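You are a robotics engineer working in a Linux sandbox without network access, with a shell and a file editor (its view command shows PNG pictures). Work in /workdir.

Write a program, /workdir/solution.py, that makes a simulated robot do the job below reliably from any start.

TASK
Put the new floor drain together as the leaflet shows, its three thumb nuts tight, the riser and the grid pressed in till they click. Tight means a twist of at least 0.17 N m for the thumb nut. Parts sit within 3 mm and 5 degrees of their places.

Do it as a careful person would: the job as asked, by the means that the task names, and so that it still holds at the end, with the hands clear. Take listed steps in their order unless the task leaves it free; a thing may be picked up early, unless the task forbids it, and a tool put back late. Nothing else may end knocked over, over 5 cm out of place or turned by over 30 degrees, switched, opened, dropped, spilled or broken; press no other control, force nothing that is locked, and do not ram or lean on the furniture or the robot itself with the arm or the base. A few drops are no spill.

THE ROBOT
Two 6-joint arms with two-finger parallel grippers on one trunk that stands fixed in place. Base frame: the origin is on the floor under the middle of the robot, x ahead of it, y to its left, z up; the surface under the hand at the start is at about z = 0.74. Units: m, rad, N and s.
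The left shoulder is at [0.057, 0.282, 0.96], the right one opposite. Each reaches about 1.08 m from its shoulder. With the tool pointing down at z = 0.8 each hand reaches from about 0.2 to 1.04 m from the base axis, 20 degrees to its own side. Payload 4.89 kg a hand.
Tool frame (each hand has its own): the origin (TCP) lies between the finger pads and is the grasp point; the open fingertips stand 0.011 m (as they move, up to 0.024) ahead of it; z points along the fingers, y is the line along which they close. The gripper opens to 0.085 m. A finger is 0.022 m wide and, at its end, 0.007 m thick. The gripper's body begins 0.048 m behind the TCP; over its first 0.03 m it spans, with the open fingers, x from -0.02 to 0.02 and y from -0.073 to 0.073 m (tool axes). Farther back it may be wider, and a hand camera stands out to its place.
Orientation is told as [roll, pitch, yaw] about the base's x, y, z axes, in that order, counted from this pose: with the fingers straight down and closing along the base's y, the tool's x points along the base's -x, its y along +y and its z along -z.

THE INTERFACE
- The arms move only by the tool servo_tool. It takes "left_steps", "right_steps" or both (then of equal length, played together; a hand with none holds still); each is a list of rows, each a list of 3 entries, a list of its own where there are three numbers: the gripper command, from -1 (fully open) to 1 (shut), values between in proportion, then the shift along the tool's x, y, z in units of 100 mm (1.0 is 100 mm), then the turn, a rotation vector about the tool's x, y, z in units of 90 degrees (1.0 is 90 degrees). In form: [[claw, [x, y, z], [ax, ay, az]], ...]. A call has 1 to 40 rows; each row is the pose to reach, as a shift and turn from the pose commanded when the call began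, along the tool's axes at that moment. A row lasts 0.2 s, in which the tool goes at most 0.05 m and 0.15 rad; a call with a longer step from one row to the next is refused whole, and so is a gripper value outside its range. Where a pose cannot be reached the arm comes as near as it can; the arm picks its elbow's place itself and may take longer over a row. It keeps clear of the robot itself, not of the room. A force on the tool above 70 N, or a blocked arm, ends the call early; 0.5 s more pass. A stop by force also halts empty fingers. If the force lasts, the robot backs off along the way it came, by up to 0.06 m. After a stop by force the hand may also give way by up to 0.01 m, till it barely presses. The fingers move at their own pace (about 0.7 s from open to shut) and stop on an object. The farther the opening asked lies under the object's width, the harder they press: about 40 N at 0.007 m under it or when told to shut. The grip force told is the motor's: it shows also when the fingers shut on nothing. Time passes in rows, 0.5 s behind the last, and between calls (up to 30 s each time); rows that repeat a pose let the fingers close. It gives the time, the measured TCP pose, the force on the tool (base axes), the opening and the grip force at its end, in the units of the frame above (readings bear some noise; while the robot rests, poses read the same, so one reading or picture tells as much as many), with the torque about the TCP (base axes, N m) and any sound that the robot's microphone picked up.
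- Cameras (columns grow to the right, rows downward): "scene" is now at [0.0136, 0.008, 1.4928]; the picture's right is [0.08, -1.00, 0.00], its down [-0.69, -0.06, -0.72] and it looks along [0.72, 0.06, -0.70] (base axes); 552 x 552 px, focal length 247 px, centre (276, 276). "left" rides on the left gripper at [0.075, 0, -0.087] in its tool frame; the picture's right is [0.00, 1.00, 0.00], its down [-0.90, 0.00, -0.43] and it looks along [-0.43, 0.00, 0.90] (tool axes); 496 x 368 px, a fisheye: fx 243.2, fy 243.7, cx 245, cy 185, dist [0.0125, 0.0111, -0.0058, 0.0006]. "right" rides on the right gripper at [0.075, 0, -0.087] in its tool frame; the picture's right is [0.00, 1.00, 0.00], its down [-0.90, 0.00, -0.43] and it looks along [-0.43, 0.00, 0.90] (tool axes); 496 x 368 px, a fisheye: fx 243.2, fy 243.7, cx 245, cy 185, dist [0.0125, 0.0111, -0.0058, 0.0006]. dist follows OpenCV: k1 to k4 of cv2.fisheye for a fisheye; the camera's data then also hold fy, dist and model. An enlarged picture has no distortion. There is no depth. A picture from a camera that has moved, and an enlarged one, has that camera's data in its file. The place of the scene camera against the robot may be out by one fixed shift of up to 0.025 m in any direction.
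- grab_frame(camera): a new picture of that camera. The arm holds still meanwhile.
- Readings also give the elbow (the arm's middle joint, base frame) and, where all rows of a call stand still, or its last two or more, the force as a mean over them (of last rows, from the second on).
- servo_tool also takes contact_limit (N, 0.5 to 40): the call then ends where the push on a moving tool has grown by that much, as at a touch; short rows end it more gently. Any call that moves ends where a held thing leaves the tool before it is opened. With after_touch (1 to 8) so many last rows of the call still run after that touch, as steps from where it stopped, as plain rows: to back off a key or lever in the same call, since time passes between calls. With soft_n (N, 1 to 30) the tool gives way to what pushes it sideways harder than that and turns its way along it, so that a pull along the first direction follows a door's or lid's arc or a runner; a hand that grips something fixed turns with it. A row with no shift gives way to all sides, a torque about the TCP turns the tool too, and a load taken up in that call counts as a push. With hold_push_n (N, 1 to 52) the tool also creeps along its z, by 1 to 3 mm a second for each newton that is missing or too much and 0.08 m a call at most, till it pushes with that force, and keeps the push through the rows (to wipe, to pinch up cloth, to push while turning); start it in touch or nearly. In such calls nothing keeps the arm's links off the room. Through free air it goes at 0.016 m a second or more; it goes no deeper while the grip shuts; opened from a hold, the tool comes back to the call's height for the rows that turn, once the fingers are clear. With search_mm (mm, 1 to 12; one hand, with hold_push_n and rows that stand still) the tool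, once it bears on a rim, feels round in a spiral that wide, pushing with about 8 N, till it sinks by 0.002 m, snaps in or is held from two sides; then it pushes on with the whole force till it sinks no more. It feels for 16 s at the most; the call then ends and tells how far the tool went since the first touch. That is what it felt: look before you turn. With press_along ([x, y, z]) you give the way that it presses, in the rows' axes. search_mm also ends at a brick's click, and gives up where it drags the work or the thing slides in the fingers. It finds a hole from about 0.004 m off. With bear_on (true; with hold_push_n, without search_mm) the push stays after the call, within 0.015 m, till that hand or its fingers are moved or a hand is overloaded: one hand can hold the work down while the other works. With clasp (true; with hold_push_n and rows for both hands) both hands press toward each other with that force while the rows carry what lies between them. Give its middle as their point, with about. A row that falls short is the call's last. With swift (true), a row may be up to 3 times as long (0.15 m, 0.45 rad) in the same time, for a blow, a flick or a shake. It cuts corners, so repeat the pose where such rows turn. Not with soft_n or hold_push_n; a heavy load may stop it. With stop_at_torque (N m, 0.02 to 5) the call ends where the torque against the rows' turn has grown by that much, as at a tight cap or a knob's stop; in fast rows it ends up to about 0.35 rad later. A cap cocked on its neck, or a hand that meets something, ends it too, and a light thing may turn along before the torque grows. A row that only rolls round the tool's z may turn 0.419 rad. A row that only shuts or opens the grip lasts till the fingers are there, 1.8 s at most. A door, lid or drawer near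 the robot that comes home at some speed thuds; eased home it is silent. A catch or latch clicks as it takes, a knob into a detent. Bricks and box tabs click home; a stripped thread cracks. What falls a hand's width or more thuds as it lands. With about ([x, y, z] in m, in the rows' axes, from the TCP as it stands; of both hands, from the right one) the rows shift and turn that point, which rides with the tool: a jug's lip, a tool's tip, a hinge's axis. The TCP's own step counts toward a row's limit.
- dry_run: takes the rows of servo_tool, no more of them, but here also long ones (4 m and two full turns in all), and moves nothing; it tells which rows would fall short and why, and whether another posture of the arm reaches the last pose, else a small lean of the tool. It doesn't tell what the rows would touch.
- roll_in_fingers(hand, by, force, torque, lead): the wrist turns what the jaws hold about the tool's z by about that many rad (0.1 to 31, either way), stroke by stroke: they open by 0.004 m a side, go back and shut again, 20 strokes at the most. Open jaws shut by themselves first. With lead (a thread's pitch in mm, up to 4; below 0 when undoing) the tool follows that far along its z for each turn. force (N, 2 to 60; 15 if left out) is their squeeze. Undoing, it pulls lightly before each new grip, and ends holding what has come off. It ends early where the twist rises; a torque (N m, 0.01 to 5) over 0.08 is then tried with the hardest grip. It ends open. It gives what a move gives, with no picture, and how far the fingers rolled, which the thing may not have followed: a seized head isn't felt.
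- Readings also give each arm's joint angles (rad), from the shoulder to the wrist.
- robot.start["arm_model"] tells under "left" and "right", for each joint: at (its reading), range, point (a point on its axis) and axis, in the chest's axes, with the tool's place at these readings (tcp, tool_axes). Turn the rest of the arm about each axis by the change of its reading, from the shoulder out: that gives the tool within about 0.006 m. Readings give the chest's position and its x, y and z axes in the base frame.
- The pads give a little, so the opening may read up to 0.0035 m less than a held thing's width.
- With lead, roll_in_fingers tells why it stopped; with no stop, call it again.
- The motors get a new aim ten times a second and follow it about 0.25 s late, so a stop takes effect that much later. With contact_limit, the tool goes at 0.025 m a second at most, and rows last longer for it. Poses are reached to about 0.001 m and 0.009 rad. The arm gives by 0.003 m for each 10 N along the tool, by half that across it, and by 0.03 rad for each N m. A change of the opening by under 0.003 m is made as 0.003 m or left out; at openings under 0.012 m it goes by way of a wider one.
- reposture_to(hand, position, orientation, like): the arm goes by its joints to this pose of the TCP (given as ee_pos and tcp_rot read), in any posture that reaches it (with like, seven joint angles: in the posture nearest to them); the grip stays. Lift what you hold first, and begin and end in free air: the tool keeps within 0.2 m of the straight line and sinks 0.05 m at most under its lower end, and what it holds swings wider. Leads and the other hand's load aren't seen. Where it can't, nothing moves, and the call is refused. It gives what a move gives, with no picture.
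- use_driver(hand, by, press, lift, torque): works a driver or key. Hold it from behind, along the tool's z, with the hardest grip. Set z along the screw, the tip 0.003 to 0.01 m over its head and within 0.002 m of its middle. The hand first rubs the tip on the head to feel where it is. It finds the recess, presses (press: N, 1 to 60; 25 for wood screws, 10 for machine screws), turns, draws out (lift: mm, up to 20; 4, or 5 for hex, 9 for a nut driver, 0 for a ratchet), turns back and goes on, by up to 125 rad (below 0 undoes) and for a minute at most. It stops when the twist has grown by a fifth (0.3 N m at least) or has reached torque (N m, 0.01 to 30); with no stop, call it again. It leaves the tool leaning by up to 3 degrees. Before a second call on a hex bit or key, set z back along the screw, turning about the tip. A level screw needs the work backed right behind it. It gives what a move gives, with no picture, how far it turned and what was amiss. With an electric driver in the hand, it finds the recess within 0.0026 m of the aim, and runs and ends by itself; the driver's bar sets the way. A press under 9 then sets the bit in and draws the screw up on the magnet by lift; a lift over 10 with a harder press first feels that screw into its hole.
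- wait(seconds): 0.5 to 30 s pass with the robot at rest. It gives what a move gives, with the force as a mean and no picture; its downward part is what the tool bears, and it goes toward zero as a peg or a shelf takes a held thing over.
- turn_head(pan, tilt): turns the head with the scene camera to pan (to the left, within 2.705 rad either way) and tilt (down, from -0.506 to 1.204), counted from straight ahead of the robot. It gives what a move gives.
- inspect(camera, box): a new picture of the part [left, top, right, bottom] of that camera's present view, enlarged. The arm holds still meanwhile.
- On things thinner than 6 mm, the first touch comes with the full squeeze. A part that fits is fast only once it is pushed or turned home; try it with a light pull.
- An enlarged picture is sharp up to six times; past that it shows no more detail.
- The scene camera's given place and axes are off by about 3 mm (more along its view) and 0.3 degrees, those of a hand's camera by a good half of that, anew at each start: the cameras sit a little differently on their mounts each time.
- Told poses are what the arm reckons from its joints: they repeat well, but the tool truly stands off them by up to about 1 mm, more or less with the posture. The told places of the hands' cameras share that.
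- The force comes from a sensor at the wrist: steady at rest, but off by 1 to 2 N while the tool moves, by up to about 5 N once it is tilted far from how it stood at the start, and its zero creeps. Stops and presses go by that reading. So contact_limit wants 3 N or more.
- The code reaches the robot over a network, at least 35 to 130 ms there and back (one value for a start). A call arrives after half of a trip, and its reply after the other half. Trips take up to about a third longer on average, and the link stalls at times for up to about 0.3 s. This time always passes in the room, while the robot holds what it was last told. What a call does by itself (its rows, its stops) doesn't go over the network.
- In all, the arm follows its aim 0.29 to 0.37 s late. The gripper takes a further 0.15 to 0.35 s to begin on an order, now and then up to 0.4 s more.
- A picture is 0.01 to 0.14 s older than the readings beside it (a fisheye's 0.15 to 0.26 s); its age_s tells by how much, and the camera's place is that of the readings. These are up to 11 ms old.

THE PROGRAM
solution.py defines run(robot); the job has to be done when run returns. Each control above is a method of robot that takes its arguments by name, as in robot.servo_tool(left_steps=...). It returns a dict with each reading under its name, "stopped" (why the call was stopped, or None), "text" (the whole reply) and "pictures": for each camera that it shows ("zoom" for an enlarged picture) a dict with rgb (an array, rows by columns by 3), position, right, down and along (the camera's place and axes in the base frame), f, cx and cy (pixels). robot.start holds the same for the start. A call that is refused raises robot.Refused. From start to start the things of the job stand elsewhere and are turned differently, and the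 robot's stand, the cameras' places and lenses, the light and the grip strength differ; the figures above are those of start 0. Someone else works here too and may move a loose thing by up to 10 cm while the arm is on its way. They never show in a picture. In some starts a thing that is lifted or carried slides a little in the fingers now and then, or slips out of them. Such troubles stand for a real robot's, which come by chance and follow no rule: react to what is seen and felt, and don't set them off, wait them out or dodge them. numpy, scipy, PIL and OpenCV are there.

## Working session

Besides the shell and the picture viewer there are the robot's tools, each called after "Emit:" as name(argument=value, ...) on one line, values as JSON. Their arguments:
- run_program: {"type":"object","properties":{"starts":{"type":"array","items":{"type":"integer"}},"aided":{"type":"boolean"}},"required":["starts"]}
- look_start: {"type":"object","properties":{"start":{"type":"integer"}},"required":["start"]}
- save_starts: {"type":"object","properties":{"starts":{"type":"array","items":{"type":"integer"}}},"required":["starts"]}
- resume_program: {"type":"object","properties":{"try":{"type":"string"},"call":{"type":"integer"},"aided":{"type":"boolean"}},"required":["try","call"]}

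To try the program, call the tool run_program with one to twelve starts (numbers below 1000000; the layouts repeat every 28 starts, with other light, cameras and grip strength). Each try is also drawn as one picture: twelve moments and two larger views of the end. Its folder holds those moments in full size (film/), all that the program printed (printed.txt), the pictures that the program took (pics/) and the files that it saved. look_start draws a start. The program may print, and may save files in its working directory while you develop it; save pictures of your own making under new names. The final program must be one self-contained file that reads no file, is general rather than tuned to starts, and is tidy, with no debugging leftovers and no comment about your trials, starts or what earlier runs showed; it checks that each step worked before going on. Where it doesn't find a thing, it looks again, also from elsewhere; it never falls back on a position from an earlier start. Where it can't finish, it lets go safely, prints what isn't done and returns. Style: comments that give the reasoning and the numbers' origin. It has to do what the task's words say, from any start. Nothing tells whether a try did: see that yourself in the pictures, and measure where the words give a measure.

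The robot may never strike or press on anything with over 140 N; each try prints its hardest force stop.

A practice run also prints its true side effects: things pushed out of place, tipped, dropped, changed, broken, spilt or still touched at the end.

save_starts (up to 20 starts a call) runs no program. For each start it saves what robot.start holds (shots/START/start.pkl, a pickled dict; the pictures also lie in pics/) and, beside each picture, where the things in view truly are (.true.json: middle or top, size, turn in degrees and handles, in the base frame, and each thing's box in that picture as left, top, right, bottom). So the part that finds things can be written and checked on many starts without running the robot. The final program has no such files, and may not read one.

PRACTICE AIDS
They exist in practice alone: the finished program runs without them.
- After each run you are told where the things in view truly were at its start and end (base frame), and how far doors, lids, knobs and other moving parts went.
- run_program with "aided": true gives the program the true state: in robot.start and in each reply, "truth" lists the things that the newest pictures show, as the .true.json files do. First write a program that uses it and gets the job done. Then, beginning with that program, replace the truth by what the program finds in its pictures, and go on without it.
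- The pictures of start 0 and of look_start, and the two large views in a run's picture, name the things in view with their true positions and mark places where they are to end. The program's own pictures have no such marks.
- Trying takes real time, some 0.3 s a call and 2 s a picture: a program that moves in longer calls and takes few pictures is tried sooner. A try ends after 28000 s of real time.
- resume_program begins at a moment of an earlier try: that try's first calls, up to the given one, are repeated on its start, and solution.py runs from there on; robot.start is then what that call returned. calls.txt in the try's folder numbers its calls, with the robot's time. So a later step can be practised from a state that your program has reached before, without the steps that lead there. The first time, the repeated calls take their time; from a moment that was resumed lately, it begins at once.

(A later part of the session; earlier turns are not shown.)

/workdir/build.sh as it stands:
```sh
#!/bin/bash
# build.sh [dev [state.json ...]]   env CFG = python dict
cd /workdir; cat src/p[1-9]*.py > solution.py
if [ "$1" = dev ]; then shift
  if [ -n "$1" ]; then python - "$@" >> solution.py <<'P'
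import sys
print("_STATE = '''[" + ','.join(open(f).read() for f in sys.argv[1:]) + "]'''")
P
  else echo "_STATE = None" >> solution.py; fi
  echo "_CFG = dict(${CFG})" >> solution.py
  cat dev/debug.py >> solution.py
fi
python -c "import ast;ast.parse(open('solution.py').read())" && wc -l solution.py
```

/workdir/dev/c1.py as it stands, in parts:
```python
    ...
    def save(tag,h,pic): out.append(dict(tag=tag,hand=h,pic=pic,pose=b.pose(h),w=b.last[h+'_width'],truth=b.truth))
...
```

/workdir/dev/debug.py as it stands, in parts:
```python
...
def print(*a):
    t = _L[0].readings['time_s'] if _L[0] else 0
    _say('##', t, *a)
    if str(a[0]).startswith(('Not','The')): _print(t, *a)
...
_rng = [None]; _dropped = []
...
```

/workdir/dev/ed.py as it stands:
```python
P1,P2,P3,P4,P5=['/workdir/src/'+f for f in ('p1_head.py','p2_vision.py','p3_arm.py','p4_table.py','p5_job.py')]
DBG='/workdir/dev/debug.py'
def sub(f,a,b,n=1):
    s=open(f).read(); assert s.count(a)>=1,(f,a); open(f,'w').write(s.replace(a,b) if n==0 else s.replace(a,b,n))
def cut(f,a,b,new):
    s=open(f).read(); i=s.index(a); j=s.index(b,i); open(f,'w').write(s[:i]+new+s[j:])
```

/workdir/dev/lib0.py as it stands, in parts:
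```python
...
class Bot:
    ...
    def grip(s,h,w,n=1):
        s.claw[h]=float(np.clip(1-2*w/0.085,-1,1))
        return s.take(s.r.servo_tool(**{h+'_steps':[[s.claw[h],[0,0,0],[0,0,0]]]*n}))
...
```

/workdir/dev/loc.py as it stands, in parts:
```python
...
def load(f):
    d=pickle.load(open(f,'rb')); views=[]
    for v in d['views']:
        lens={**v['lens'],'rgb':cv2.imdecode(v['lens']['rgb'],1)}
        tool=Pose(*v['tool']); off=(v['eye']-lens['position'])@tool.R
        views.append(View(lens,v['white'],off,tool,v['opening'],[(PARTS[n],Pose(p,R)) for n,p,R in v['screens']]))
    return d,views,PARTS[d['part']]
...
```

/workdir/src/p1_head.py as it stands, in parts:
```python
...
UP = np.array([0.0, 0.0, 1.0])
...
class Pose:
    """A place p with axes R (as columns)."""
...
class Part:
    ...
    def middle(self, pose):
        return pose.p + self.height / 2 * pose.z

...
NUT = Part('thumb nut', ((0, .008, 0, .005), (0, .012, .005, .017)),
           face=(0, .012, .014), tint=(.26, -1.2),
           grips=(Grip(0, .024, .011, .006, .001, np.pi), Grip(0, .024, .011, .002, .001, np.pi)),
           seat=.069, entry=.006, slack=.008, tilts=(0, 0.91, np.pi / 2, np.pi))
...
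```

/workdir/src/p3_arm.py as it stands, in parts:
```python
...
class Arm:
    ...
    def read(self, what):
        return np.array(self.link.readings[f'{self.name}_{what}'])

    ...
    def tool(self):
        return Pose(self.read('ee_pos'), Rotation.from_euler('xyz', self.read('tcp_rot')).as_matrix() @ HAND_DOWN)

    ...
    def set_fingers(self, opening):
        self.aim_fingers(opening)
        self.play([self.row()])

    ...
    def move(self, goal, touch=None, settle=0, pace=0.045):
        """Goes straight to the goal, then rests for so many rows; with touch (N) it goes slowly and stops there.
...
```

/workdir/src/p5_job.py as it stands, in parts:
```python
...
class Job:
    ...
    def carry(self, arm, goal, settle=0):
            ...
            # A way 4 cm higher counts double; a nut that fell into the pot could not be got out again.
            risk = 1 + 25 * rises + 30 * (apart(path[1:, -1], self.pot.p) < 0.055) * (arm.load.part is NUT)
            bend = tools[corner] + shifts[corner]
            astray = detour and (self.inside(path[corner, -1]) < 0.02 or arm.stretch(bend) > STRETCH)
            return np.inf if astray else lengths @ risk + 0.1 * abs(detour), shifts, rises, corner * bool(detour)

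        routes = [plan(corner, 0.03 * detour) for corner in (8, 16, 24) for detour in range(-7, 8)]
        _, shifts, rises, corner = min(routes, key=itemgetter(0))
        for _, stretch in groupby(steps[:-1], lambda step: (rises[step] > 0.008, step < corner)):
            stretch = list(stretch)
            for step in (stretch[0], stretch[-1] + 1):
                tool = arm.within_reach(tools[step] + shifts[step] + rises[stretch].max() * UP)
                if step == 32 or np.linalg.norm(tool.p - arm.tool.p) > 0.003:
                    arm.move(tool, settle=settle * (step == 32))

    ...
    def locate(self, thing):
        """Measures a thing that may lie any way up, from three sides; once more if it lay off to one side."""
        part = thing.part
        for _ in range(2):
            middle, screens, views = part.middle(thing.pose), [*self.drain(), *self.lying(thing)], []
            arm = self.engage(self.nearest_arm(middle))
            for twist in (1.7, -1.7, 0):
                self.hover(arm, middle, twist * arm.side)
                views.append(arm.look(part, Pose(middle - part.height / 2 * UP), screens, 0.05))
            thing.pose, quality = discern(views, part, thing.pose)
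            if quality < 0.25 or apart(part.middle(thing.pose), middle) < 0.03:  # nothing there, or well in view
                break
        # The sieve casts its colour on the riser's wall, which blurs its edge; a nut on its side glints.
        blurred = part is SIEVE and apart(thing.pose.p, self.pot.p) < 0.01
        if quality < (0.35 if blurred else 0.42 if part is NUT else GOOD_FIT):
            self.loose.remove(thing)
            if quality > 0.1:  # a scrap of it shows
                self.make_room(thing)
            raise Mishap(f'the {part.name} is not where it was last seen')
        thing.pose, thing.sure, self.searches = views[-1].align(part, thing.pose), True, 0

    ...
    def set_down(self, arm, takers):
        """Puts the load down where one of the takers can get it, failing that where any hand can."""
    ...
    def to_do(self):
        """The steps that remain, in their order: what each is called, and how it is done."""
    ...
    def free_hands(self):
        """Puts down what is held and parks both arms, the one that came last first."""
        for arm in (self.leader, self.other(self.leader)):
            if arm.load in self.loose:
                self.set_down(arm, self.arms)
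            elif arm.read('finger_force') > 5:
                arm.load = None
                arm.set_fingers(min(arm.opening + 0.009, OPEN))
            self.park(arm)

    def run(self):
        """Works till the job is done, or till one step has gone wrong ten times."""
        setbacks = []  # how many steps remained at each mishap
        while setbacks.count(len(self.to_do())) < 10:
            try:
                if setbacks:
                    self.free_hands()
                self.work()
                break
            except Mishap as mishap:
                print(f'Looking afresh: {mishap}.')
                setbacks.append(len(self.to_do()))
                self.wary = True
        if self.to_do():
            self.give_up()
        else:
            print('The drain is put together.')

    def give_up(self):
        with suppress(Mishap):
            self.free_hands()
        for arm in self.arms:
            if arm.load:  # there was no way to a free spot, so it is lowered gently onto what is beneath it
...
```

```bash
cd /workdir/runs/045_start178 && ls pics | sed -n '100,206p' | tr '\n' ' '; cat printed.txt | head -5; cat /workdir/show.py | head -30; ls /workdir/dev
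```

```text
191_zoom.png 196_zoom.json 196_zoom.png 203_zoom.json 203_zoom.png 204_zoom.json 204_zoom.png 218_zoom.json 218_zoom.png 219_zoom.json 219_zoom.png 221_zoom.json 221_zoom.png 225_zoom.json 225_zoom.png 230_zoom.json 230_zoom.png 231_zoom.json 231_zoom.png 245_zoom.json 245_zoom.png 246_zoom.json 246_zoom.png 249_zoom.json 249_zoom.png 254_zoom.json 254_zoom.png 264_left.json 264_left.png 266_left.json 266_left.png 267_right.json 267_right.png 269_right.json 269_right.png 273_zoom.json 273_zoom.png 276_zoom.json 276_zoom.png 278_zoom.json 278_zoom.png 283_left.json 283_left.png 285_left.json 285_left.png 286_right.json 286_right.png 288_right.json 288_right.png 291_zoom.json 291_zoom.png 295_zoom.json 295_zoom.png 297_zoom.json 297_zoom.png 301_left.json 301_left.png 303_left.json 303_left.png 304_right.json 304_right.png 307_right.json 307_right.png 310_zoom.json 310_zoom.png 313_zoom.json 313_zoom.png 315_zoom.json 315_zoom.png 320_left.json 320_left.png 322_left.json 322_left.png 323_right.json 323_right.png 325_right.json 325_right.png 328_zoom.json 328_zoom.png 331_zoom.json 331_zoom.png 333_zoom.json 333_zoom.png 336_zoom.json 336_zoom.png 338_zoom.json 338_zoom.png 342_zoom.json 342_zoom.png 346_zoom.json 346_zoom.png 347_zoom.json 347_zoom.png 348_left.json 348_left.png 350_zoom.json 350_zoom.png 351_zoom.json 351_zoom.png 352_left.json 352_left.png 354_zoom.json 354_zoom.png 355_zoom.json 355_zoom.png 356_left.json 356_left.png Looking afresh: the trap cup slipped out of the fingers.
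Looking afresh: the thumb nut slipped out of the fingers.
Looking afresh: the left hand was stopped: stopped in row 1 (left hand): the held thing left the tool; the commanded pose is now the measured one.
Looking afresh: the thumb nut is not where it was last seen.
Looking afresh: the thumb nut is not where it was last seen.
import json,pickle,glob,sys
import numpy as np
from PIL import Image
ims=[]
for s in range(14):
    st=pickle.load(open(f'shots/{s}/start.pkl','rb'))
    print('start',s, st['left_ee_pos'],st['left_tcp_rot'],st['right_ee_pos'],st['right_tcp_rot'],st['head pan, tilt'],st['chest position'], st['pictures']['scene']['position'], st['pictures']['scene']['f'], st['pictures']['left']['f'])
    seen={}
    for c in ['scene','left','right']:
        for t in json.load(open(f'shots/{s}/pics/000_{c}.true.json'))['things']:
            seen[(t['name'],tuple(t['centre']))]=t
    for k,t in seen.items():
        print('   ',t['name'],t['centre'],t['size'],t['yaw'],t['tilt'],t['foot_top_z'])
c1.py
col.py
debug.py
debug_old.py
e1.py
e2.py
e3.py
e4.py
e5.py
e6.py
e7.py
ed.py
lib0.py
loc.py
mask.py
meas.py
mont.py
n1.py
nuts.py
p1.py
pics.py
plan.py
qstat.py
rest.py
ringstat.py
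slips.py
solution_036.py
v1.py
v2.py
v3.py
v4.py
v5.py
v6.py
v7.py
v8.py
vant.py
vb.py
vsim.py
```

```bash
cd /workdir/runs/045_start178 && python - <<'EOF'
from PIL import Image, ImageDraw
import json
names=['245_zoom','246_zoom','249_zoom','254_zoom','264_left','273_zoom','276_zoom','278_zoom','291_zoom','310_zoom','328_zoom','331_zoom','333_zoom','336_zoom','338_zoom','342_zoom','346_zoom','347_zoom','348_left','356_left']
W=300
im=Image.new('RGB',(5*W,4*240))
for i,n in enumerate(names):
    p=Image.open(f'pics/{n}.png').convert('RGB'); p.thumbnail((W,240))
    j=json.load(open(f'pics/{n}.json'))
    d=ImageDraw.Draw(p); d.text((2,2),n+' '+str([round(v,3) for v in j['position']]),fill=(255,255,0))
    im.paste(p,((i%5)*W,(i//5)*240))
im.save('/tmp/m.png')
EOF
```

```text
(no output)
```

View /tmp/m.png

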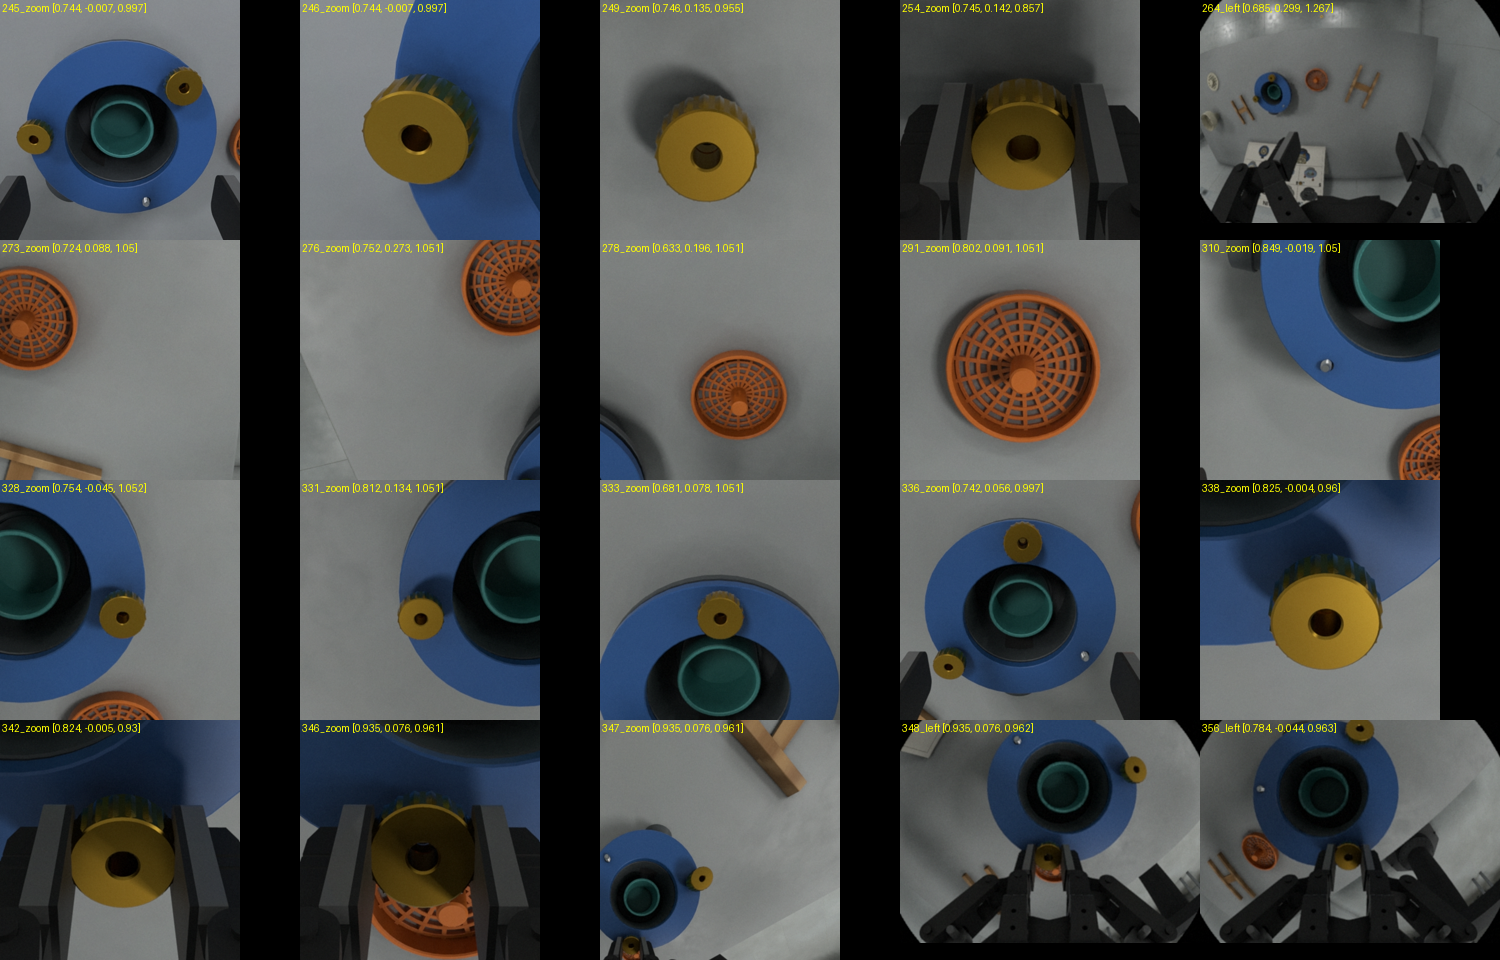

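```bash
cd /workdir && cp solution.py /tmp/final_candidate.py && cat > solution.py <<'EOF'
def run(robot):
    s=robot.start
    print({k:s[k] for k in s if k.startswith('left') and 'joint' not in k and 'elbow' not in k}, s.get('stopped'), s.get('heard'), s.get('time_s'))
    print(s['text'][:600])
    for i in range(8):
        r=robot.grab_frame(camera='left')
        r=robot.grab_frame(camera='scene')
        r=robot.inspect(camera='scene',box=[180,250,340,380])
        print(r.get('time_s'))
EOF
```

```text
(no output)
```

Emit:
resume_program(try="045_start178", call=221, aided=true)

```text
start 178: the program ran to its end; ended at 399 s after 24 calls; force stops 0; side effects: drain nut1 on the floor; picture: runs/046_start178/film.png
truly, at the start (base frame, m): drain pot middle [0.864, 0.024, 0.777], turned -106.0 degrees; trap cup middle [1.025, 0.047, 0.762], turned -126.0 degrees; flange seal middle [0.926, -0.192, 0.754], turned -70.0 degrees; clamp ring middle [0.833, 0.353, 0.756], turned -111.0 degrees; hair sieve middle [0.803, 0.186, 0.754], turned -167.0 degrees; thumb nut middle [0.691, 0.194, 0.748], turned -78.0 degrees; thumb nut middle [0.721, -0.005, 0.748], turned 46.0 degrees; thumb nut middle [0.785, -0.209, 0.748], turned 95.0 degrees; drain riser middle [0.958, -0.412, 0.782], turned -131.0 degrees; drain grid middle [0.773, -0.363, 0.748], turned 18.0 degrees; seal rest middle [0.926, -0.192, 0.746], turned -70.0 degrees
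truly, at the end (base frame, m): drain pot middle [0.843, 0.023, 0.777], turned -109.0 degrees; trap cup middle [0.833, 0.027, 0.766], turned -123.0 degrees; clamp ring middle [0.832, 0.027, 0.805], turned -108.0 degrees; hair sieve middle [0.803, 0.186, 0.754], turned -167.0 degrees; thumb nut middle [0.772, 0.048, 0.821], turned -178.0 degrees; thumb nut middle [0.844, -0.036, 0.821], turned -148.0 degrees; drain riser middle [0.958, -0.412, 0.782], turned -131.0 degrees; drain grid middle [0.773, -0.363, 0.748], turned 18.0 degrees; ring rest middle [0.833, 0.353, 0.746], turned -111.0 degrees; seal rest middle [0.926, -0.193, 0.746], turned -70.0 degrees
{'left_ee_pos': [0.7267, 0.1818, 0.8732], 'left_tcp_rot': [0.003, 0.004, 2.358], 'left_wrist_force': [0.0, -0.1, -0.4], 'left_wrist_torque': [0.01, 0.01, 0.0], 'left_width': 0.0167, 'left_finger_force': 1.6} None thud 396.3
time_s: 396.3
left_ee_pos: [0.7267, 0.1818, 0.8732]
left_tcp_rot: [0.003, 0.004, 2.358]
left_wrist_force: [0.0, -0.1, -0.4]
left_wrist_torque: [0.01, 0.01, 0.0]
left_width: 0.0167
left_finger_force: 1.6
left_joint angles: [0.15, 0.63, 0.0, 1.44, 2.072, 1.566, 2.51]
left_elbow: [0.307, 0.375, 1.303]
right_ee_pos: [0.5508, -0.4199, 1.0006]
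right_tcp_rot: [0.0, 0.001, 0.003]
right_wrist_force: [-0.3, -0.2, -0.3]
right_wrist_torque: [0.02, -0.04, -0.03]
right_width: 0.0851
right_finger_force: 0.1
right_joint angles: [-0.276, 0.016, 0.0, 1.925, 1.941, 1.571, -0.279]
right_elbow: [0.068, -0.415, 1.3
None
None
None
None
None
None
None
None
```

```bash
cd /workdir && cp /tmp/final_candidate.py solution.py && cat dev/slips.py && python dev/slips.py 026 | tail -40; cat dev/debug.py
```

```text
import glob,re,numpy as np,sys,collections
n=collections.Counter()
for f in sorted(glob.glob('/workdir/runs/*/log.txt')):
    run=f.split('/')[3]
    if run[:3]<sys.argv[1]: continue
    txt=open(f).read()
    if 'REHEARSED' in txt: continue
    L=txt.split('\n'); held=None; seq=None
    def flush(end):
        if not seq: return
        n[held]+=1
        w=np.array([s[4] for s in seq]); g=np.array([s[5] for s in seq])
        odd=(np.abs(w-w[0])>0.00035).any() or (g<0.6*g[0]).any()
        if odd or end=='DROP':
            print(run[:3],run[9:],held,end,' | '.join(f"{s[0][:5]} {s[1]-seq[0][1]:.1f}s z{(s[2][2]-seq[0][2][2])*1e3:.0f} d{np.linalg.norm(s[2][:2]-seq[0][2][:2])*1e3:.0f} w{s[4]*1e3:.1f} g{s[5]:.0f}" for s in seq[:9]))
    for i,l in enumerate(L):
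        m=re.search(r'>> \d+ pick (.*)',l)
        if m: held=m[1].split()[-1]
        m=re.match(r'\d+ t=(\S+) . (\S+) p=(\[.*?\]).* F=(\[.*?\]).* w=(\S+) g=(\S+)',l)
        if m:
            s=(m[2],float(m[1]),np.array(eval(m[3])),eval(m[4]),float(m[5]),float(m[6]))
            if m[2].startswith('set_fingers<grasp<pick'): seq=[s] if s[4]>0.001 else None
            elif seq is not None:
                if m[2].startswith(('carry','travel<lower','travel<line')): seq.append(s)
                else: flush('ok'); seq=None
        if 'slipped out' in l and seq: flush('DROP'); seq=None
print(n)
033 89 cup ok set_f 0.0s z0 d0 w56.1 g37 | carry 1.3s z20 d0 w56.1 g37 | carry 2.7s z21 d137 w55.7 g36 | carry 3.6s z20 d143 w55.7 g35 | carry 4.9s z156 d141 w55.7 g36 | carry 6.2s z154 d180 w55.7 g35 | trave 7.8s z105 d211 w55.7 g35
033 90 riser ok set_f 0.0s z0 d0 w8.9 g40 | carry 1.7s z24 d0 w8.9 g40 | carry 3.5s z24 d205 w8.9 g40 | carry 4.6s z105 d206 w8.9 g40 | carry 5.8s z105 d211 w8.9 g40 | trave 7.9s z107 d260 w8.1 g39
033 91 seal ok set_f 0.0s z0 d0 w9.4 g40 | carry 1.2s z11 d1 w9.4 g39 | carry 2.3s z12 d56 w9.4 g39 | carry 3.4s z93 d58 w9.4 g40 | carry 4.8s z92 d140 w9.4 g40 | trave 6.3s z94 d206 w8.6 g40
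033 91 ring ok set_f 0.0s z0 d0 w31.0 g40 | carry 1.2s z12 d0 w31.0 g39 | carry 2.6s z13 d134 w31.0 g40 | carry 3.7s z93 d134 w29.9 g40 | carry 5.2s z93 d268 w29.9 g40 | trave 6.6s z98 d267 w29.9 g40 | trave 7.7s z95 d356 w29.9 g40
033 94 seal DROP set_f 0.0s z0 d0 w10.0 g27 | carry 1.2s z12 d0 w10.0 g28 | carry 2.5s z12 d95 w5.6 g2 | carry 3.3s z17 d95 w0.0 g22
033 94 seal ok set_f 0.0s z0 d0 w9.6 g28 | carry 1.9s z155 d1 w9.6 g27 | carry 4.0s z153 d227 w9.2 g28 | trave 5.6s z103 d178 w9.2 g28
033 94 riser ok set_f 0.0s z0 d0 w7.6 g28 | carry 1.4s z24 d0 w10.4 g3 | carry 3.5s z24 d313 w7.6 g28 | carry 4.8s z155 d313 w7.6 g28 | carry 6.3s z156 d400 w7.6 g28 | trave 7.7s z109 d460 w7.6 g28
033 94 grid DROP set_f 0.0s z0 d0 w27.2 g28 | carry 1.6s z20 d1 w27.2 g28 | carry 3.3s z21 d199 w27.2 g28 | carry 4.4s z21 d258 w27.2 g28 | carry 5.7s z114 d258 w27.2 g28 | carry 7.4s z114 d392 w0.0 g23
038 42 seal DROP set_f 0.0s z0 d0 w8.3 g43 | carry 1.5s z12 d0 w8.6 g0 | carry 2.1s z12 d7 w0.0 g32
038 42 ring ok set_f 0.0s z0 d0 w31.3 g43 | carry 1.7s z12 d0 w31.3 g42 | carry 3.2s z13 d149 w31.3 g43 | carry 4.4s z93 d148 w31.3 g43 | carry 5.9s z93 d264 w31.3 g43 | trave 7.4s z94 d325 w30.2 g43
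038 43 ring ok set_f 0.0s z0 d0 w30.4 g38 | carry 1.2s z12 d0 w30.4 g39 | carry 2.3s z13 d50 w30.4 g38 | carry 3.4s z62 d49 w30.4 g40 | carry 5.2s z61 d267 w30.4 g39 | carry 6.3s z143 d266 w30.4 g38 | carry 8.4s z142 d531 w30.4 g39 | trave 10.4s z93 d378 w30.8 g38
038 45 nut DROP set_f 0.0s z0 d0 w24.0 g37 | carry 1.6s z20 d0 w24.0 g37 | carry 2.8s z20 d46 w24.0 g37 | carry 4.5s z140 d46 w0.0 g30
038 45 nut ok set_f 0.0s z0 d0 w23.7 g36 | carry 1.6s z20 d0 w23.7 g37 | carry 3.0s z20 d29 w23.7 g37 | carry 4.1s z105 d30 w23.7 g36 | carry 5.9s z105 d73 w23.2 g37 | carry 7.1s z82 d74 w23.2 g37 | carry 9.4s z81 d54 w23.2 g38 | carry 10.5s z20 d54 w23.2 g36 | carry 14.4s z19 d39 w23.2 g37
038 47 ring ok set_f 0.0s z0 d0 w31.2 g35 | carry 1.4s z12 d0 w31.2 g35 | carry 2.5s z13 d45 w31.2 g34 | carry 3.9s z143 d45 w31.2 g35 | carry 6.4s z144 d361 w30.7 g35 | trave 7.9s z93 d327 w30.7 g35
041 140 ring DROP set_f 0.0s z0 d0 w30.0 g31 | carry 1.4s z12 d0 w30.0 g30 | carry 2.8s z13 d91 w0.0 g23
041 140 riser ok set_f 0.0s z0 d0 w8.8 g31 | carry 1.8s z19 d0 w8.8 g31 | carry 3.4s z21 d168 w8.4 g31 | carry 4.7s z154 d169 w8.4 g30 | carry 6.5s z155 d316 w8.0 g30 | trave 8.5s z106 d220 w8.0 g30
041 140 sieve ok set_f 0.0s z0 d0 w14.0 g31 | carry 1.7s z18 d0 w14.0 g31 | carry 2.8s z19 d49 w14.0 g31 | carry 4.4s z160 d48 w14.0 g30 | carry 5.5s z161 d73 w14.0 g31 | trave 7.2s z112 d178 w13.6 g31
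041 141 seal ok set_f 0.0s z0 d0 w9.4 g32 | carry 1.4s z11 d0 w9.4 g32 | carry 3.4s z12 d84 w9.4 g32 | carry 5.6s z142 d87 w8.6 g32 | carry 7.3s z141 d227 w8.6 g32 | trave 8.7s z93 d232 w8.6 g32
041 142 cup ok set_f 0.0s z0 d0 w55.6 g31 | carry 1.7s z155 d0 w55.6 g31 | carry 4.0s z156 d67 w54.9 g28 | trave 5.8s z105 d156 w54.9 g29
041 142 nut ok set_f 0.0s z0 d0 w23.7 g30 | carry 1.2s z25 d0 w23.7 g30 | carry 5.9s z25 d42 w23.1 g30 | carry 7.1s z155 d41 w23.1 g31 | carry 9.8s z155 d61 w23.1 g31 | trave 11.1s z104 d118 w23.1 g31
041 142 sieve DROP set_f 0.0s z0 d0 w14.0 g31 | carry 1.5s z21 d0 w14.0 g31 | carry 3.3s z21 d171 w0.0 g22
041 143 seal ok set_f 0.0s z0 d0 w10.0 g44 | carry 2.0s z144 d0 w10.0 g44 | carry 3.6s z143 d129 w9.6 g44 | trave 5.2s z94 d164 w9.6 g44
041 143 nut DROP set_f 0.0s z0 d0 w23.2 g43 | carry 1.6s z19 d0 w23.2 g44 | carry 2.8s z20 d48 w23.2 g44 | carry 4.1s z106 d47 w0.0 g33
041 146 ring ok set_f 0.0s z0 d0 w31.3 g39 | carry 1.5s z12 d0 w31.3 g39 | carry 2.7s z12 d75 w31.3 g39 | carry 3.8s z93 d75 w31.3 g39 | carry 6.4s z95 d402 w30.8 g39 | trave 8.0s z94 d364 w30.8 g39
041 148 seal DROP set_f 0.0s z0 d0 w9.6 g36 | carry 1.2s z11 d0 w0.0 g29
041 148 sieve ok set_f 0.0s z0 d0 w13.9 g35 | carry 1.1s z19 d3 w13.9 g12 | carry 3.2s z18 d45 w13.9 g36 | carry 4.3s z47 d44 w13.9 g36 | carry 5.6s z47 d103 w13.9 g36 | carry 6.9s z45 d131 w13.9 g36 | carry 7.8s z19 d131 w13.9 g36 | carry 9.3s z19 d198 w13.9 g36
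041 148 grid DROP set_f 0.0s z0 d0 w27.3 g36 | carry 1.6s z24 d0 w27.3 g36 | carry 3.7s z25 d237 w27.3 g36 | carry 4.6s z25 d264 w27.3 g36 | carry 6.1s z162 d265 w26.4 g36 | carry 7.4s z163 d313 w26.4 g36 | trave 9.3s z120 d362 w0.0 g28
041 149 cup ok set_f 0.0s z0 d0 w55.1 g36 | carry 1.3s z21 d0 w55.1 g37 | carry 2.1s z22 d27 w55.1 g37 | carry 3.4s z154 d27 w55.1 g37 | carry 4.5s z155 d68 w55.1 g37 | trave 6.1s z105 d152 w54.4 g34
041 149 nut ok set_f 0.0s z0 d0 w23.5 g37 | carry 1.4s z22 d0 w23.5 g37 | carry 3.1s z23 d39 w23.5 g37 | carry 4.2s z87 d40 w23.5 g37 | carry 5.6s z88 d193 w23.5 g37 | carry 6.7s z154 d192 w23.5 g37 | carry 7.9s z156 d245 w23.5 g37 | trave 10.4s z105 d181 w23.1 g37
041 150 cup ok set_f 0.0s z0 d0 w55.5 g34 | carry 1.5s z20 d1 w55.5 g35 | carry 2.7s z22 d82 w55.5 g35 | carry 3.9s z105 d82 w54.8 g33 | carry 5.1s z105 d109 w54.8 g33 | trave 7.1s z104 d201 w54.8 g33
041 151 seal ok set_f 0.0s z0 d0 w9.2 g37 | carry 1.3s z12 d0 w9.2 g37 | carry 2.5s z11 d90 w9.2 g37 | carry 3.8s z143 d90 w9.2 g37 | carry 5.5s z142 d261 w9.2 g37 | trave 7.0s z93 d254 w8.7 g37
041 151 sieve DROP set_f 0.0s z0 d0 w13.7 g37 | carry 1.7s z27 d0 w13.7 g37 | carry 3.0s z28 d135 w0.0 g29
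042 152 cup ok set_f 0.0s z0 d0 w54.8 g28 | carry 1.3s z19 d0 w54.0 g26 | carry 2.3s z20 d45 w54.0 g26 | carry 3.6s z155 d46 w54.0 g25 | carry 4.9s z154 d133 w54.0 g26 | trave 6.5s z110 d184 w54.0 g26
042 156 cup DROP set_f 0.0s z0 d0 w54.7 g38 | carry 1.4s z19 d0 w54.7 g39 | carry 2.7s z20 d100 w54.1 g0 | carry 3.7s z37 d100 w54.1 g37 | carry 4.6s z36 d113 w54.1 g37 | carry 6.0s z154 d114 w40.8 g2
042 157 nut ok set_f 0.0s z0 d0 w24.0 g43 | carry 1.6s z20 d0 w24.0 g42 | carry 2.6s z20 d45 w24.0 g43 | carry 4.1s z156 d44 w23.2 g43 | carry 5.7s z156 d133 w23.2 g43 | carry 7.1s z88 d132 w23.2 g43 | carry 11.2s z87 d250 w23.2 g43 | carry 12.2s z44 d250 w23.2 g43 | carry 13.5s z44 d259 w23.2 g43
042 157 nut DROP set_f 0.0s z0 d0 w23.6 g43 | carry 1.5s z19 d0 w23.6 g43 | carry 2.8s z20 d52 w0.0 g34
042 159 seal ok set_f 0.0s z0 d0 w9.2 g33 | carry 1.2s z12 d0 w8.8 g34 | carry 2.2s z13 d33 w8.8 g34 | carry 3.7s z143 d32 w8.8 g34 | carry 5.2s z143 d149 w8.8 g34 | trave 6.9s z92 d188 w8.8 g34
042 171 cup ok set_f 0.0s z0 d0 w56.0 g38 | carry 1.4s z19 d1 w56.0 g1 | carry 2.3s z20 d25 w56.0 g38 | carry 3.6s z155 d25 w56.0 g37 | carry 5.3s z155 d200 w56.0 g38 | trave 6.8s z105 d142 w56.0 g38
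042 171 nut DROP set_f 0.0s z0 d0 w24.1 g37 | carry 1.5s z28 d0 w24.1 g38 | carry 3.0s z28 d164 w0.0 g27
Counter({'nut': 208, 'cup': 78, 'sieve': 69, 'ring': 60, 'seal': 59, 'grid': 58, 'riser': 56})


# ---------------- development only ----------------
import pickle as _pk, sys as _sys, traceback as _tb, json as _js, time as _tm
np.set_printoptions(precision=1, suppress=True, linewidth=220)
_log = open('log.txt', 'w'); _L = [None]; _n = [0]
_print = print
def _say(*a):
    _print(*a, file=_log, flush=True)
def print(*a):
    t = _L[0].readings['time_s'] if _L[0] else 0
    _say('##', t, *a)
    if str(a[0]).startswith(('Not','The')): _print(t, *a)
_call = Link.__call__
def _who(depth=2):
    who = _sys._getframe(depth); names = []
    while who and len(names) < 3:
        if who.f_code.co_name not in ('play', 'run', '_w', '<lambda>', '<module>', 'move', 'look', '<listcomp>'): names.append(who.f_code.co_name)
        who = who.f_back
    return '<'.join(names)
def _logged(self, control, **kw):
    _L[0] = self; _n[0] += 1
    r = _call(self, control, **kw)
    if control == 'servo_tool':
        h = 'left' if 'left_steps' in kw else 'right'
        o = {k: v for k, v in kw.items() if 'steps' not in k and k != 'press_along'}
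        _say(f"{_n[0]} t={r['time_s']} {h[0]} {_who()} p={r[h+'_ee_pos']} r={np.round(r[h+'_tcp_rot'],2).tolist()} F={r[h+'_wrist_force']} Mz={r[h+'_wrist_torque'][2]} w={r[h+'_width']} g={r[h+'_finger_force']}", o or '', 'STOP ' + r['stopped'][:150] if r['stopped'] else '', 'HEARD ' + str(r['heard']) if r.get('heard') else '')
    else:
        _say(f"{_n[0]} {control} {kw.get('camera')} {_who()}")
    return r
Link.__call__ = _logged
def _truth(part, pose, far=40):
    best = ''
    for t in (_L[0].readings.get('truth') or []):
        if part.name.split()[-1] == t['name'].split()[-1]:
            c = np.array(t['centre'])
            if part.name == 'pot': c = c - 0.011 * heading(np.radians(t['yaw'] + 90))
            e = (part.middle(pose) - c) * 1e3 + (8 * UP if part.name == 'pot' else 0)
            if np.linalg.norm(e) < far: far = np.linalg.norm(e); best = f"err {e} tilt {t['tilt']} yaw {t['yaw']}"
    return best
def _draw(view, part, pose, text):
    im = np.clip(255 * (view.lens['rgb'] / 255.) ** 0.7, 0, 255).astype(np.uint8)
    P = outline(part, pose, view.eye)[0]
    if len(P):
        for u, v, s in zip(*view.pixels(P), view.shows(P)):
            if abs(u) < 2000 and abs(v) < 2000: cv2.circle(im, (int(u), int(v)), 1, (255, 0, 0) if s else (0, 0, 255), -1)
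    cv2.putText(im, text, (4, 20), 0, 0.7, (255, 255, 0), 2)
    return im[..., ::-1]
_fit = fit
def fit(views, part, pose, spread, search=0.008):
    out, q = _fit(views, part, pose, spread, search)
    if len(views) == 1 and views[0].lens.get('model') != 'fisheye':
        _say(f"   fit {part.name} q={q:.2f} p={np.round(out.p,4).tolist()} moved(tool)={(out.p-pose.p)@views[0].tool.R*1e3} tilt={np.degrees(out.tilt):.1f} {_truth(part, out)}")
        cv2.imwrite(f'fit_{_n[0]:03d}.jpg', _draw(views[0], part, out, f"{_n[0]} {part.name} {q:.2f}"))
    return out, q
def _pack(views):
    return [dict(lens={**v.lens, 'rgb': cv2.imencode('.png', v.lens['rgb'])[1]}, eye=v.eye, tool=(v.tool.p, v.tool.R), opening=v.opening, white=v.white,
                 screens=[(a.name, b.p, b.R) for a, b in v.screens]) for v in views]
_vinit = View.__init__
def _keepwhite(self, picture, white, *a): _vinit(self, picture, white, *a); self.white = white
View.__init__ = _keepwhite
_discern = discern
def discern(views, part, pose, *a):
    t0 = _tm.process_time(); out, q = _discern(views, part, pose, *a)
    print(f"discern {_n[0]} {part.name} q={q:.2f} mid={np.round(part.middle(out),4).tolist()} tilt={np.degrees(out.tilt):.1f} {_truth(part, out, 900)} cpu={_tm.process_time()-t0:.1f}")
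    _pk.dump(dict(views=_pack(views), part=part.name, pose=(pose.p, pose.R), truth=_L[0].readings.get('truth')), open(f'loc_{_n[0]:03d}.pkl', 'wb'))
    cv2.imwrite(f'loc_{_n[0]:03d}.jpg', np.hstack([cv2.resize(_draw(v, part, out, f"{_n[0]} {part.name} {q:.2f}"), (400, 400)) for v in views]))
    return out, q
_search = search
def search(views, part, box):
    out = _search(views, part, box)
    if apart(*box) > 0.3:
        print(f"search {_n[0]} {part.name}", out and (np.round(part.middle(out[0]), 3).tolist(), _truth(part, out[0], 900)))
        _pk.dump(dict(views=_pack(views), part=part.name, truth=_L[0].readings.get('truth')), open(f'srch_{_n[0]:03d}.pkl', 'wb'))
    return out
_bars = View.align_bars
def _logbars(self, pose):
    out = _bars(self, pose); print(f"bars {np.degrees(out.yaw) % 90:.1f}", _truth(GRID, out)); return out
View.align_bars = _logbars
_pins = View.align_pins
def _logpins(self, pose, *a):
    out, k = _pins(self, pose, *a); _say(f"   pins yaw={np.degrees(out.yaw):.1f} turned={np.degrees(wrap(out.yaw-pose.yaw)):.1f} k={k:.2f}"); return out, k
View.align_pins = _logpins
def _trace(name):
    f = getattr(Job, name)
    def _w(self, *a, **k):
        if name in ('fit_part', 'start_nut', 'tighten', 'free_hands', 'press_riser', 'fit_grid'): _save(self)
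        if name == 'survey' and _skip: return _skip.pop()
        if name != 'plan_grip': print('>>', _n[0], name, *[getattr(x, 'name', getattr(getattr(x, 'part', None), 'name', x)) for x in a if not isinstance(x, (list, Pose))])
        r = f(self, *a, **k)
        if name == 'survey': _say('pot', self.pot and np.round(self.pot.p, 3).tolist(), [(t.part.name, np.round(t.pose.p, 3).tolist()) for t in self.loose], self.leaflet and np.round(self.leaflet.p, 2).tolist())
        if name == 'find_outlet': print(f'outlet {np.degrees(self.pot.yaw):.0f}', _truth(POT, self.pot).split('yaw')[-1])
        if name == 'calibrate': print('offsets', [a.offset * 1e3 for a in self.arms], np.degrees(self.pot.yaw))
        if name == 'plan_grip': _say('   plan', r[0].name, a[0].part.grips.index(r[1]), f"slant {r[2].slant:.2f} lean {(r[2].inverse() * a[0].pose).slant:.2f} twist {r[0].twist(r[2]):.2f}")
        return r
    setattr(Job, name, _w)
for _name in 'survey calibrate find_outlet fit_part start_nut tighten set_down pick free_hands press_riser fit_grid plan_grip make_room'.split(): _trace(_name)
_skip = []
_PARTS = {p.name: p for p in (POT, REST, *ORDER)}
def _enc(o):
    if isinstance(o, Pose): return {'P': [o.p.tolist(), o.R.tolist()]}
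    if isinstance(o, Part): return {'part': o.name}
    if isinstance(o, Thing): return {'T': [o.part, o.pose, o.sure, o.misses]}
    if isinstance(o, np.ndarray): return {'A': o.tolist(), 'd': str(o.dtype)}
    if isinstance(o, np.generic): return o.item()
def _dec(d):
    if 'P' in d: return Pose(d['P'][0], np.array(d['P'][1]))
    if 'part' in d: return _PARTS[d['part']]
    if 'T' in d: return Thing(*d['T'])
    if 'A' in d: return np.array(d['A'], d['d'])
    return d
def _save(job):
    if any(a.load for a in job.arms): return
    st = {k: v for k, v in vars(job).items() if k not in ('link', 'arms', 'leader')}
    st['arms'] = [{k: getattr(a, k) for k in ('claw', 'offset', 'white')} for a in job.arms]
    st['time'] = job.link.readings['time_s']; st['n'] = _n[0]; st['leader'] = job.arms.index(job.leader); st['clicks'] = job.link.clicks
    _js.dump(st, open(f'state_{_n[0]:03d}.json', 'w'), default=_enc)
_init = Job.__init__
def _resumed(self, robot):
    _t0 = robot.start['time_s']
    if _STATE:
        robot.start['pictures'] = {h: robot.grab_frame(camera=h)['pictures'][h] for h in ('left', 'right')}
        robot.start.update({k: v for k, v in robot.wait(seconds=0.5).items() if k != 'pictures'})
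    _init(self, robot)
    _rng[0] = np.random.default_rng(_CFG.get('seed'))
    if _STATE:
        st = min(_js.loads(_STATE, object_hook=_dec), key=lambda s: abs(s.get('time', 0) - _t0)); st.pop('time', 0)
        for a, d in zip(self.arms, st.pop('arms')): vars(a).update(d)
        _n[0] = st.pop('n') + 3; self.link.clicks = st.pop('clicks')
        st['leader'] = self.arms[st.get('leader', 0)]; vars(self).update(st)
        if self.wary: self.free_hands()
        else: _skip.append(None)
Job.__init__ = _resumed
# rehearsed drops: the fingers open once per part, low over the table or near the drain
_rng = [None]; _dropped = []
_carry = Job.carry
def _dropcarry(self, arm, goal, settle=0):
    part = arm.load.part; rng = _rng[0]
    if settle and part.name in _CFG.get('drop', '') and _dropped.count(part) < (3 if part is NUT else _CFG.get('times', 1)) and (_CFG.get('again') or _dropped[-1:] != [arm.load]):
        _dropped.extend([part, arm.load])
        if rng.random() < _CFG.get('low', 0.3):
            arm.move(arm.tool + 0.02 * UP); where = 'low'
        else:
            _carry(self, arm, goal, settle)
            seat = self.plan_fit(arm, self._stud); share = rng.uniform(-0.6, 1)
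            top = self.above(arm, seat); way = top.p - arm.tool.p; way[2] = 0
            if np.linalg.norm(way) < 0.02: way = 0.04 * unit((top * arm.hold).p * [1, 1, 0] - self.pot.p * [1, 1, 0] + 1e-6) * -1
            arm.move(arm.within_reach(top + (share - 1) * way)); where = f'near {apart(arm.load.pose.p, self.pot.p):.3f}'
        print('REHEARSED DROP', part.name, where)
        arm.set_fingers(arm.grip.width + 0.005); arm.move(self.above(arm, arm.tool + 0.03 * UP)); arm.load and None
        arm.set_fingers(0)
    return _carry(self, arm, goal, settle)
Job.carry = _dropcarry
_lineup = Job.line_up
def _lu(self, arm, stud): self._stud = stud; return _lineup(self, arm, stud)
Job.line_up = _lu
_todo = Job.to_do
def _until(self):
    steps = _todo(self)
    if _CFG.get('until') and not any(_CFG['until'] in name for name, _ in steps): return []
    return steps
Job.to_do = _until
_run = run
def run(robot):
    try: _run(robot)
    except Exception:
        _say(_tb.format_exc()); _print(_tb.format_exc()[-200:])
```

```bash
cd /workdir && python - <<'EOF'
exec(open('/workdir/dev/ed.py').read())
sub(P5,"""        for _, stretch in groupby(steps[:-1], lambda step: (rises[step] > 0.008, step < corner)):
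""","""        levels = np.digitize(rises, (0.008, 0.04))  # over the bare table, over flat parts, over tall ones
        for _, stretch in groupby(steps[:-1], lambda step: (levels[step], step < corner)):
""")
sub(P5,"""        # The sieve casts its colour on the riser's wall, which blurs its edge; a nut on its side glints.
""","""        if any(np.linalg.norm(part.middle(pose) - part.middle(thing.pose)) < 0.012
               for other, pose in screens if other is part):
            quality = 0.0  # this is another nut, whose place is known: two can't have their middles so close
        # The sieve casts its colour on the riser's wall, which blurs its edge; a nut on its side glints.
""")
sub(P5,"""            if arm.load in self.loose:
                self.set_down(arm, self.arms)
            elif arm.read('finger_force') > 5:
                arm.load = None
""","""            if arm.load in self.loose:
                with suppress(Mishap):
                    self.set_down(arm, self.arms)
            if arm.load:  # there is no way to a free spot, so it is lowered gently onto what is beneath it
                arm.load.sure = False
                arm.move(arm.tool + -0.2 * UP, touch=4)
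            if arm.read('finger_force') > 5:
                arm.load = None
""")
cut(P5,"""        if self.to_do():
            self.give_up()""","""def run(robot):""","""        if self.to_do():
            with suppress(Mishap):
                self.free_hands()
            print('Not done: ' + ', '.join(name for name, _ in self.to_do()) + '.')
        else:
            print('The drain is put together.')


""")
EOF
tail -48 src/p5_job.py; cat dev/ed.py; cat src/p4_table.py
```

```text
                break
            for thing in [thing for thing in self.loose if not thing.sure]:
                self.locate(thing)
            self.wary = False
            if self.outlet_known:
                self.slide_drain()
            _, step = self.to_do()[0]
            (step if self.outlet_known else self.find_outlet)()
        for arm in self.arms:
            self.park(arm)

    def free_hands(self):
        """Puts down what is held and parks both arms, the one that came last first."""
        for arm in (self.leader, self.other(self.leader)):
            if arm.load in self.loose:
                with suppress(Mishap):
                    self.set_down(arm, self.arms)
            if arm.load:  # there is no way to a free spot, so it is lowered gently onto what is beneath it
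                arm.load.sure = False
                arm.move(arm.tool + -0.2 * UP, touch=4)
            if arm.read('finger_force') > 5:
                arm.load = None
                arm.set_fingers(min(arm.opening + 0.009, OPEN))
            self.park(arm)

    def run(self):
        """Works till the job is done, or till one step has gone wrong ten times."""
        setbacks = []  # how many steps remained at each mishap
        while setbacks.count(len(self.to_do())) < 10:
            try:
                if setbacks:
                    self.free_hands()
                self.work()
                break
            except Mishap as mishap:
                print(f'Looking afresh: {mishap}.')
                setbacks.append(len(self.to_do()))
                self.wary = True
        if self.to_do():
            with suppress(Mishap):
                self.free_hands()
            print('Not done: ' + ', '.join(name for name, _ in self.to_do()) + '.')
        else:
            print('The drain is put together.')


def run(robot):
    Job(robot).run()
P1,P2,P3,P4,P5=['/workdir/src/'+f for f in ('p1_head.py','p2_vision.py','p3_arm.py','p4_table.py','p5_job.py')]
DBG='/workdir/dev/debug.py'
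def sub(f,a,b,n=1):
    s=open(f).read(); assert s.count(a)>=1,(f,a); open(f,'w').write(s.replace(a,b) if n==0 else s.replace(a,b,n))
def cut(f,a,b,new):
    s=open(f).read(); i=s.index(a); j=s.index(b,i); open(f,'w').write(s[:i]+new+s[j:])


# ---------------------------------------------------------------- Room for the hands

def bounds(part, pose):
    """The upright cylinder round a part: x, y, top, radius, bottom."""
    rims, middle = part.rims(pose), part.middle(pose)
    return (*middle[:2], rims[:, 2].max(), apart(rims, middle).max(), rims[:, 2].min())


def posts_of(placed):
    """Parts with their poses as posts that stand on the table: x, y, top, radius."""
    return np.reshape([bounds(part, pose)[:4] for part, pose in placed], (-1, 4))


def tubes_of(placed):
    """Parts with their poses as tubes: place, axis, inner and outer radius, low, high."""
    return np.reshape([(*pose.p, *pose.z, *tube) for part, pose in placed for tube in part.tubes], (-1, 10))


def distances(points, tubes):
    """How far each point is from the nearest tube; less than zero inside one."""
    way = points[..., None, :] - tubes[:, :3]
    along = np.sum(way * tubes[:, 3:6], -1)
    out = np.sqrt(np.maximum(np.sum(way ** 2, -1) - along ** 2, 0))
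    inner, outer, low, high = tubes[:, 6:].T
    beyond = np.stack([np.maximum(inner - out, out - outer), np.maximum(low - along, along - high)])
    return np.min(np.hypot(*np.maximum(beyond, 0)) + np.minimum(beyond.max(0), 0), -1, initial=1.0)


def gaps(points, tubes):
    """The same, with the table counted in."""
    return np.minimum(distances(points, tubes), points[..., 2] - TABLE)


def clearance(balls, tubes):
    """The least gap between balls and tubes."""
    return np.min(distances(balls[:, :3], tubes) - balls[:, 3])


def headroom(discs, posts, margin=0.012):
    """How far each set of level discs has to rise to pass over the posts."""
    near = apart(discs[..., None, :], posts) < discs[..., 3:] + posts[:, 3] + margin
    return np.max((posts[:, 2] + margin - discs[..., 2:3]) * near, axis=(-1, -2), initial=0)


LEANS = (0, 0.12, 0.2, 0.28, 0.4, 0.5, 0.6, 0.7, 0.8, 0.9, 1.0, 1.1, 1.3, 1.6, 1.9, 2.05, 2.2, 2.5, 2.8, 3.1)
MOST_SLANT = 1.12  # slanted farther, the wrist comes down to the table


def ways_to_hold(part, pose, grip, leans=LEANS):
    """Poses of the tool for a grip, each with its lean against the part's axis."""
    leans = sorted({sign * lean for lean in leans if lean <= grip.lean for sign in (1, -1)})
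    tip = fingertip(grip.width)
    for angle, hand, lean in product(around(24), (1, -1) if grip.radius else (1,), leans):
        axes = turn(grip.cant * heading(angle + np.pi / 2)) @ hand_axes(angle + hand * np.pi / 2, lean * heading(angle))
        end = grip.radius * heading(angle) + grip.height * UP + grip.sink * axes[:, 2]
        if abs(lean) < np.pi / 2:  # leaning, a corner of the 22 mm wide finger comes lowest
            end[2] = max(end[2], grip.floor + 0.011 * abs(np.sin(lean)))
        tool = pose * Pose(end - tip * axes[:, 2], axes)
        if tool.slant < MOST_SLANT:
            corner = tool.p[2] + tip * tool.z[2] - 0.011 * abs(tool.x[2]) - (grip.width / 2 + 0.015) * abs(tool.y[2])
            if corner > TABLE - (0.005 if part is NUT else 0.01):  # raised by more, the pads would miss the part
                yield tool + max(TABLE + 0.0007 - corner, 0) * UP, max(abs(lean), grip.cant)


def burden(arm, tool, opening, tubes, twist=0.0):
    """How unwelcome a pose of the hand is; infinite if it is out of reach or something is in the way.

    The other arm, where it waits, takes up 0.2 m all round.

    The weights put an upright hand first, then room round it, then a bent arm and the wanted twist.
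    """
    stretch = max(arm.stretch(tool), arm.stretch(tool + 0.03 * UP))
    if stretch > STRETCH or tool.slant > MOST_SLANT or abs(arm.twist(tool)) > TWIST:
        return np.inf
    balls = arm.balls(tool, opening)
    heights = balls[:, 2] - balls[:, 3] - TABLE
    gap = min(clearance(balls, tubes), heights[16:].min())
    if gap < 0.0005 or heights.min() < 0 or np.min(apart(balls, arm.home.p * [1, -1, 1]) - balls[:, 3]) < 0.2:
        return np.inf
    return (6 * tool.slant + 0.03 / min(gap + 0.003, 0.028) + 20 * max(stretch - 0.78, 0)
            + 0.2 * abs(arm.twist(tool) - twist))
```

```bash
cd /workdir && python - <<'EOF'
exec(open('/workdir/dev/ed.py').read())
sub(P5,"""            if arm.read('finger_force') > 5:
                arm.load = None
""","""            if arm.load or arm.read('finger_force') > 5:
                arm.load = None
""")
sub(DBG,"""    part = arm.load.part; rng = _rng[0]
""","""    part = arm.load.part; rng = _rng[0]
    if _CFG.get('lose') and part is NUT and self.fitted.count(NUT) == _CFG['lose']:
        arm.move(arm.tool + 0.12 * UP); arm.move(Pose([0.42, arm.side * 0.3, 0.9], arm.tool.R)); print('REHEARSED LOSS')
        arm.set_fingers(arm.grip.width + 0.01); arm.set_fingers(0)
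""")
EOF
CFG="lose=2" ./build.sh dev
```

```text
1982 solution.py
```

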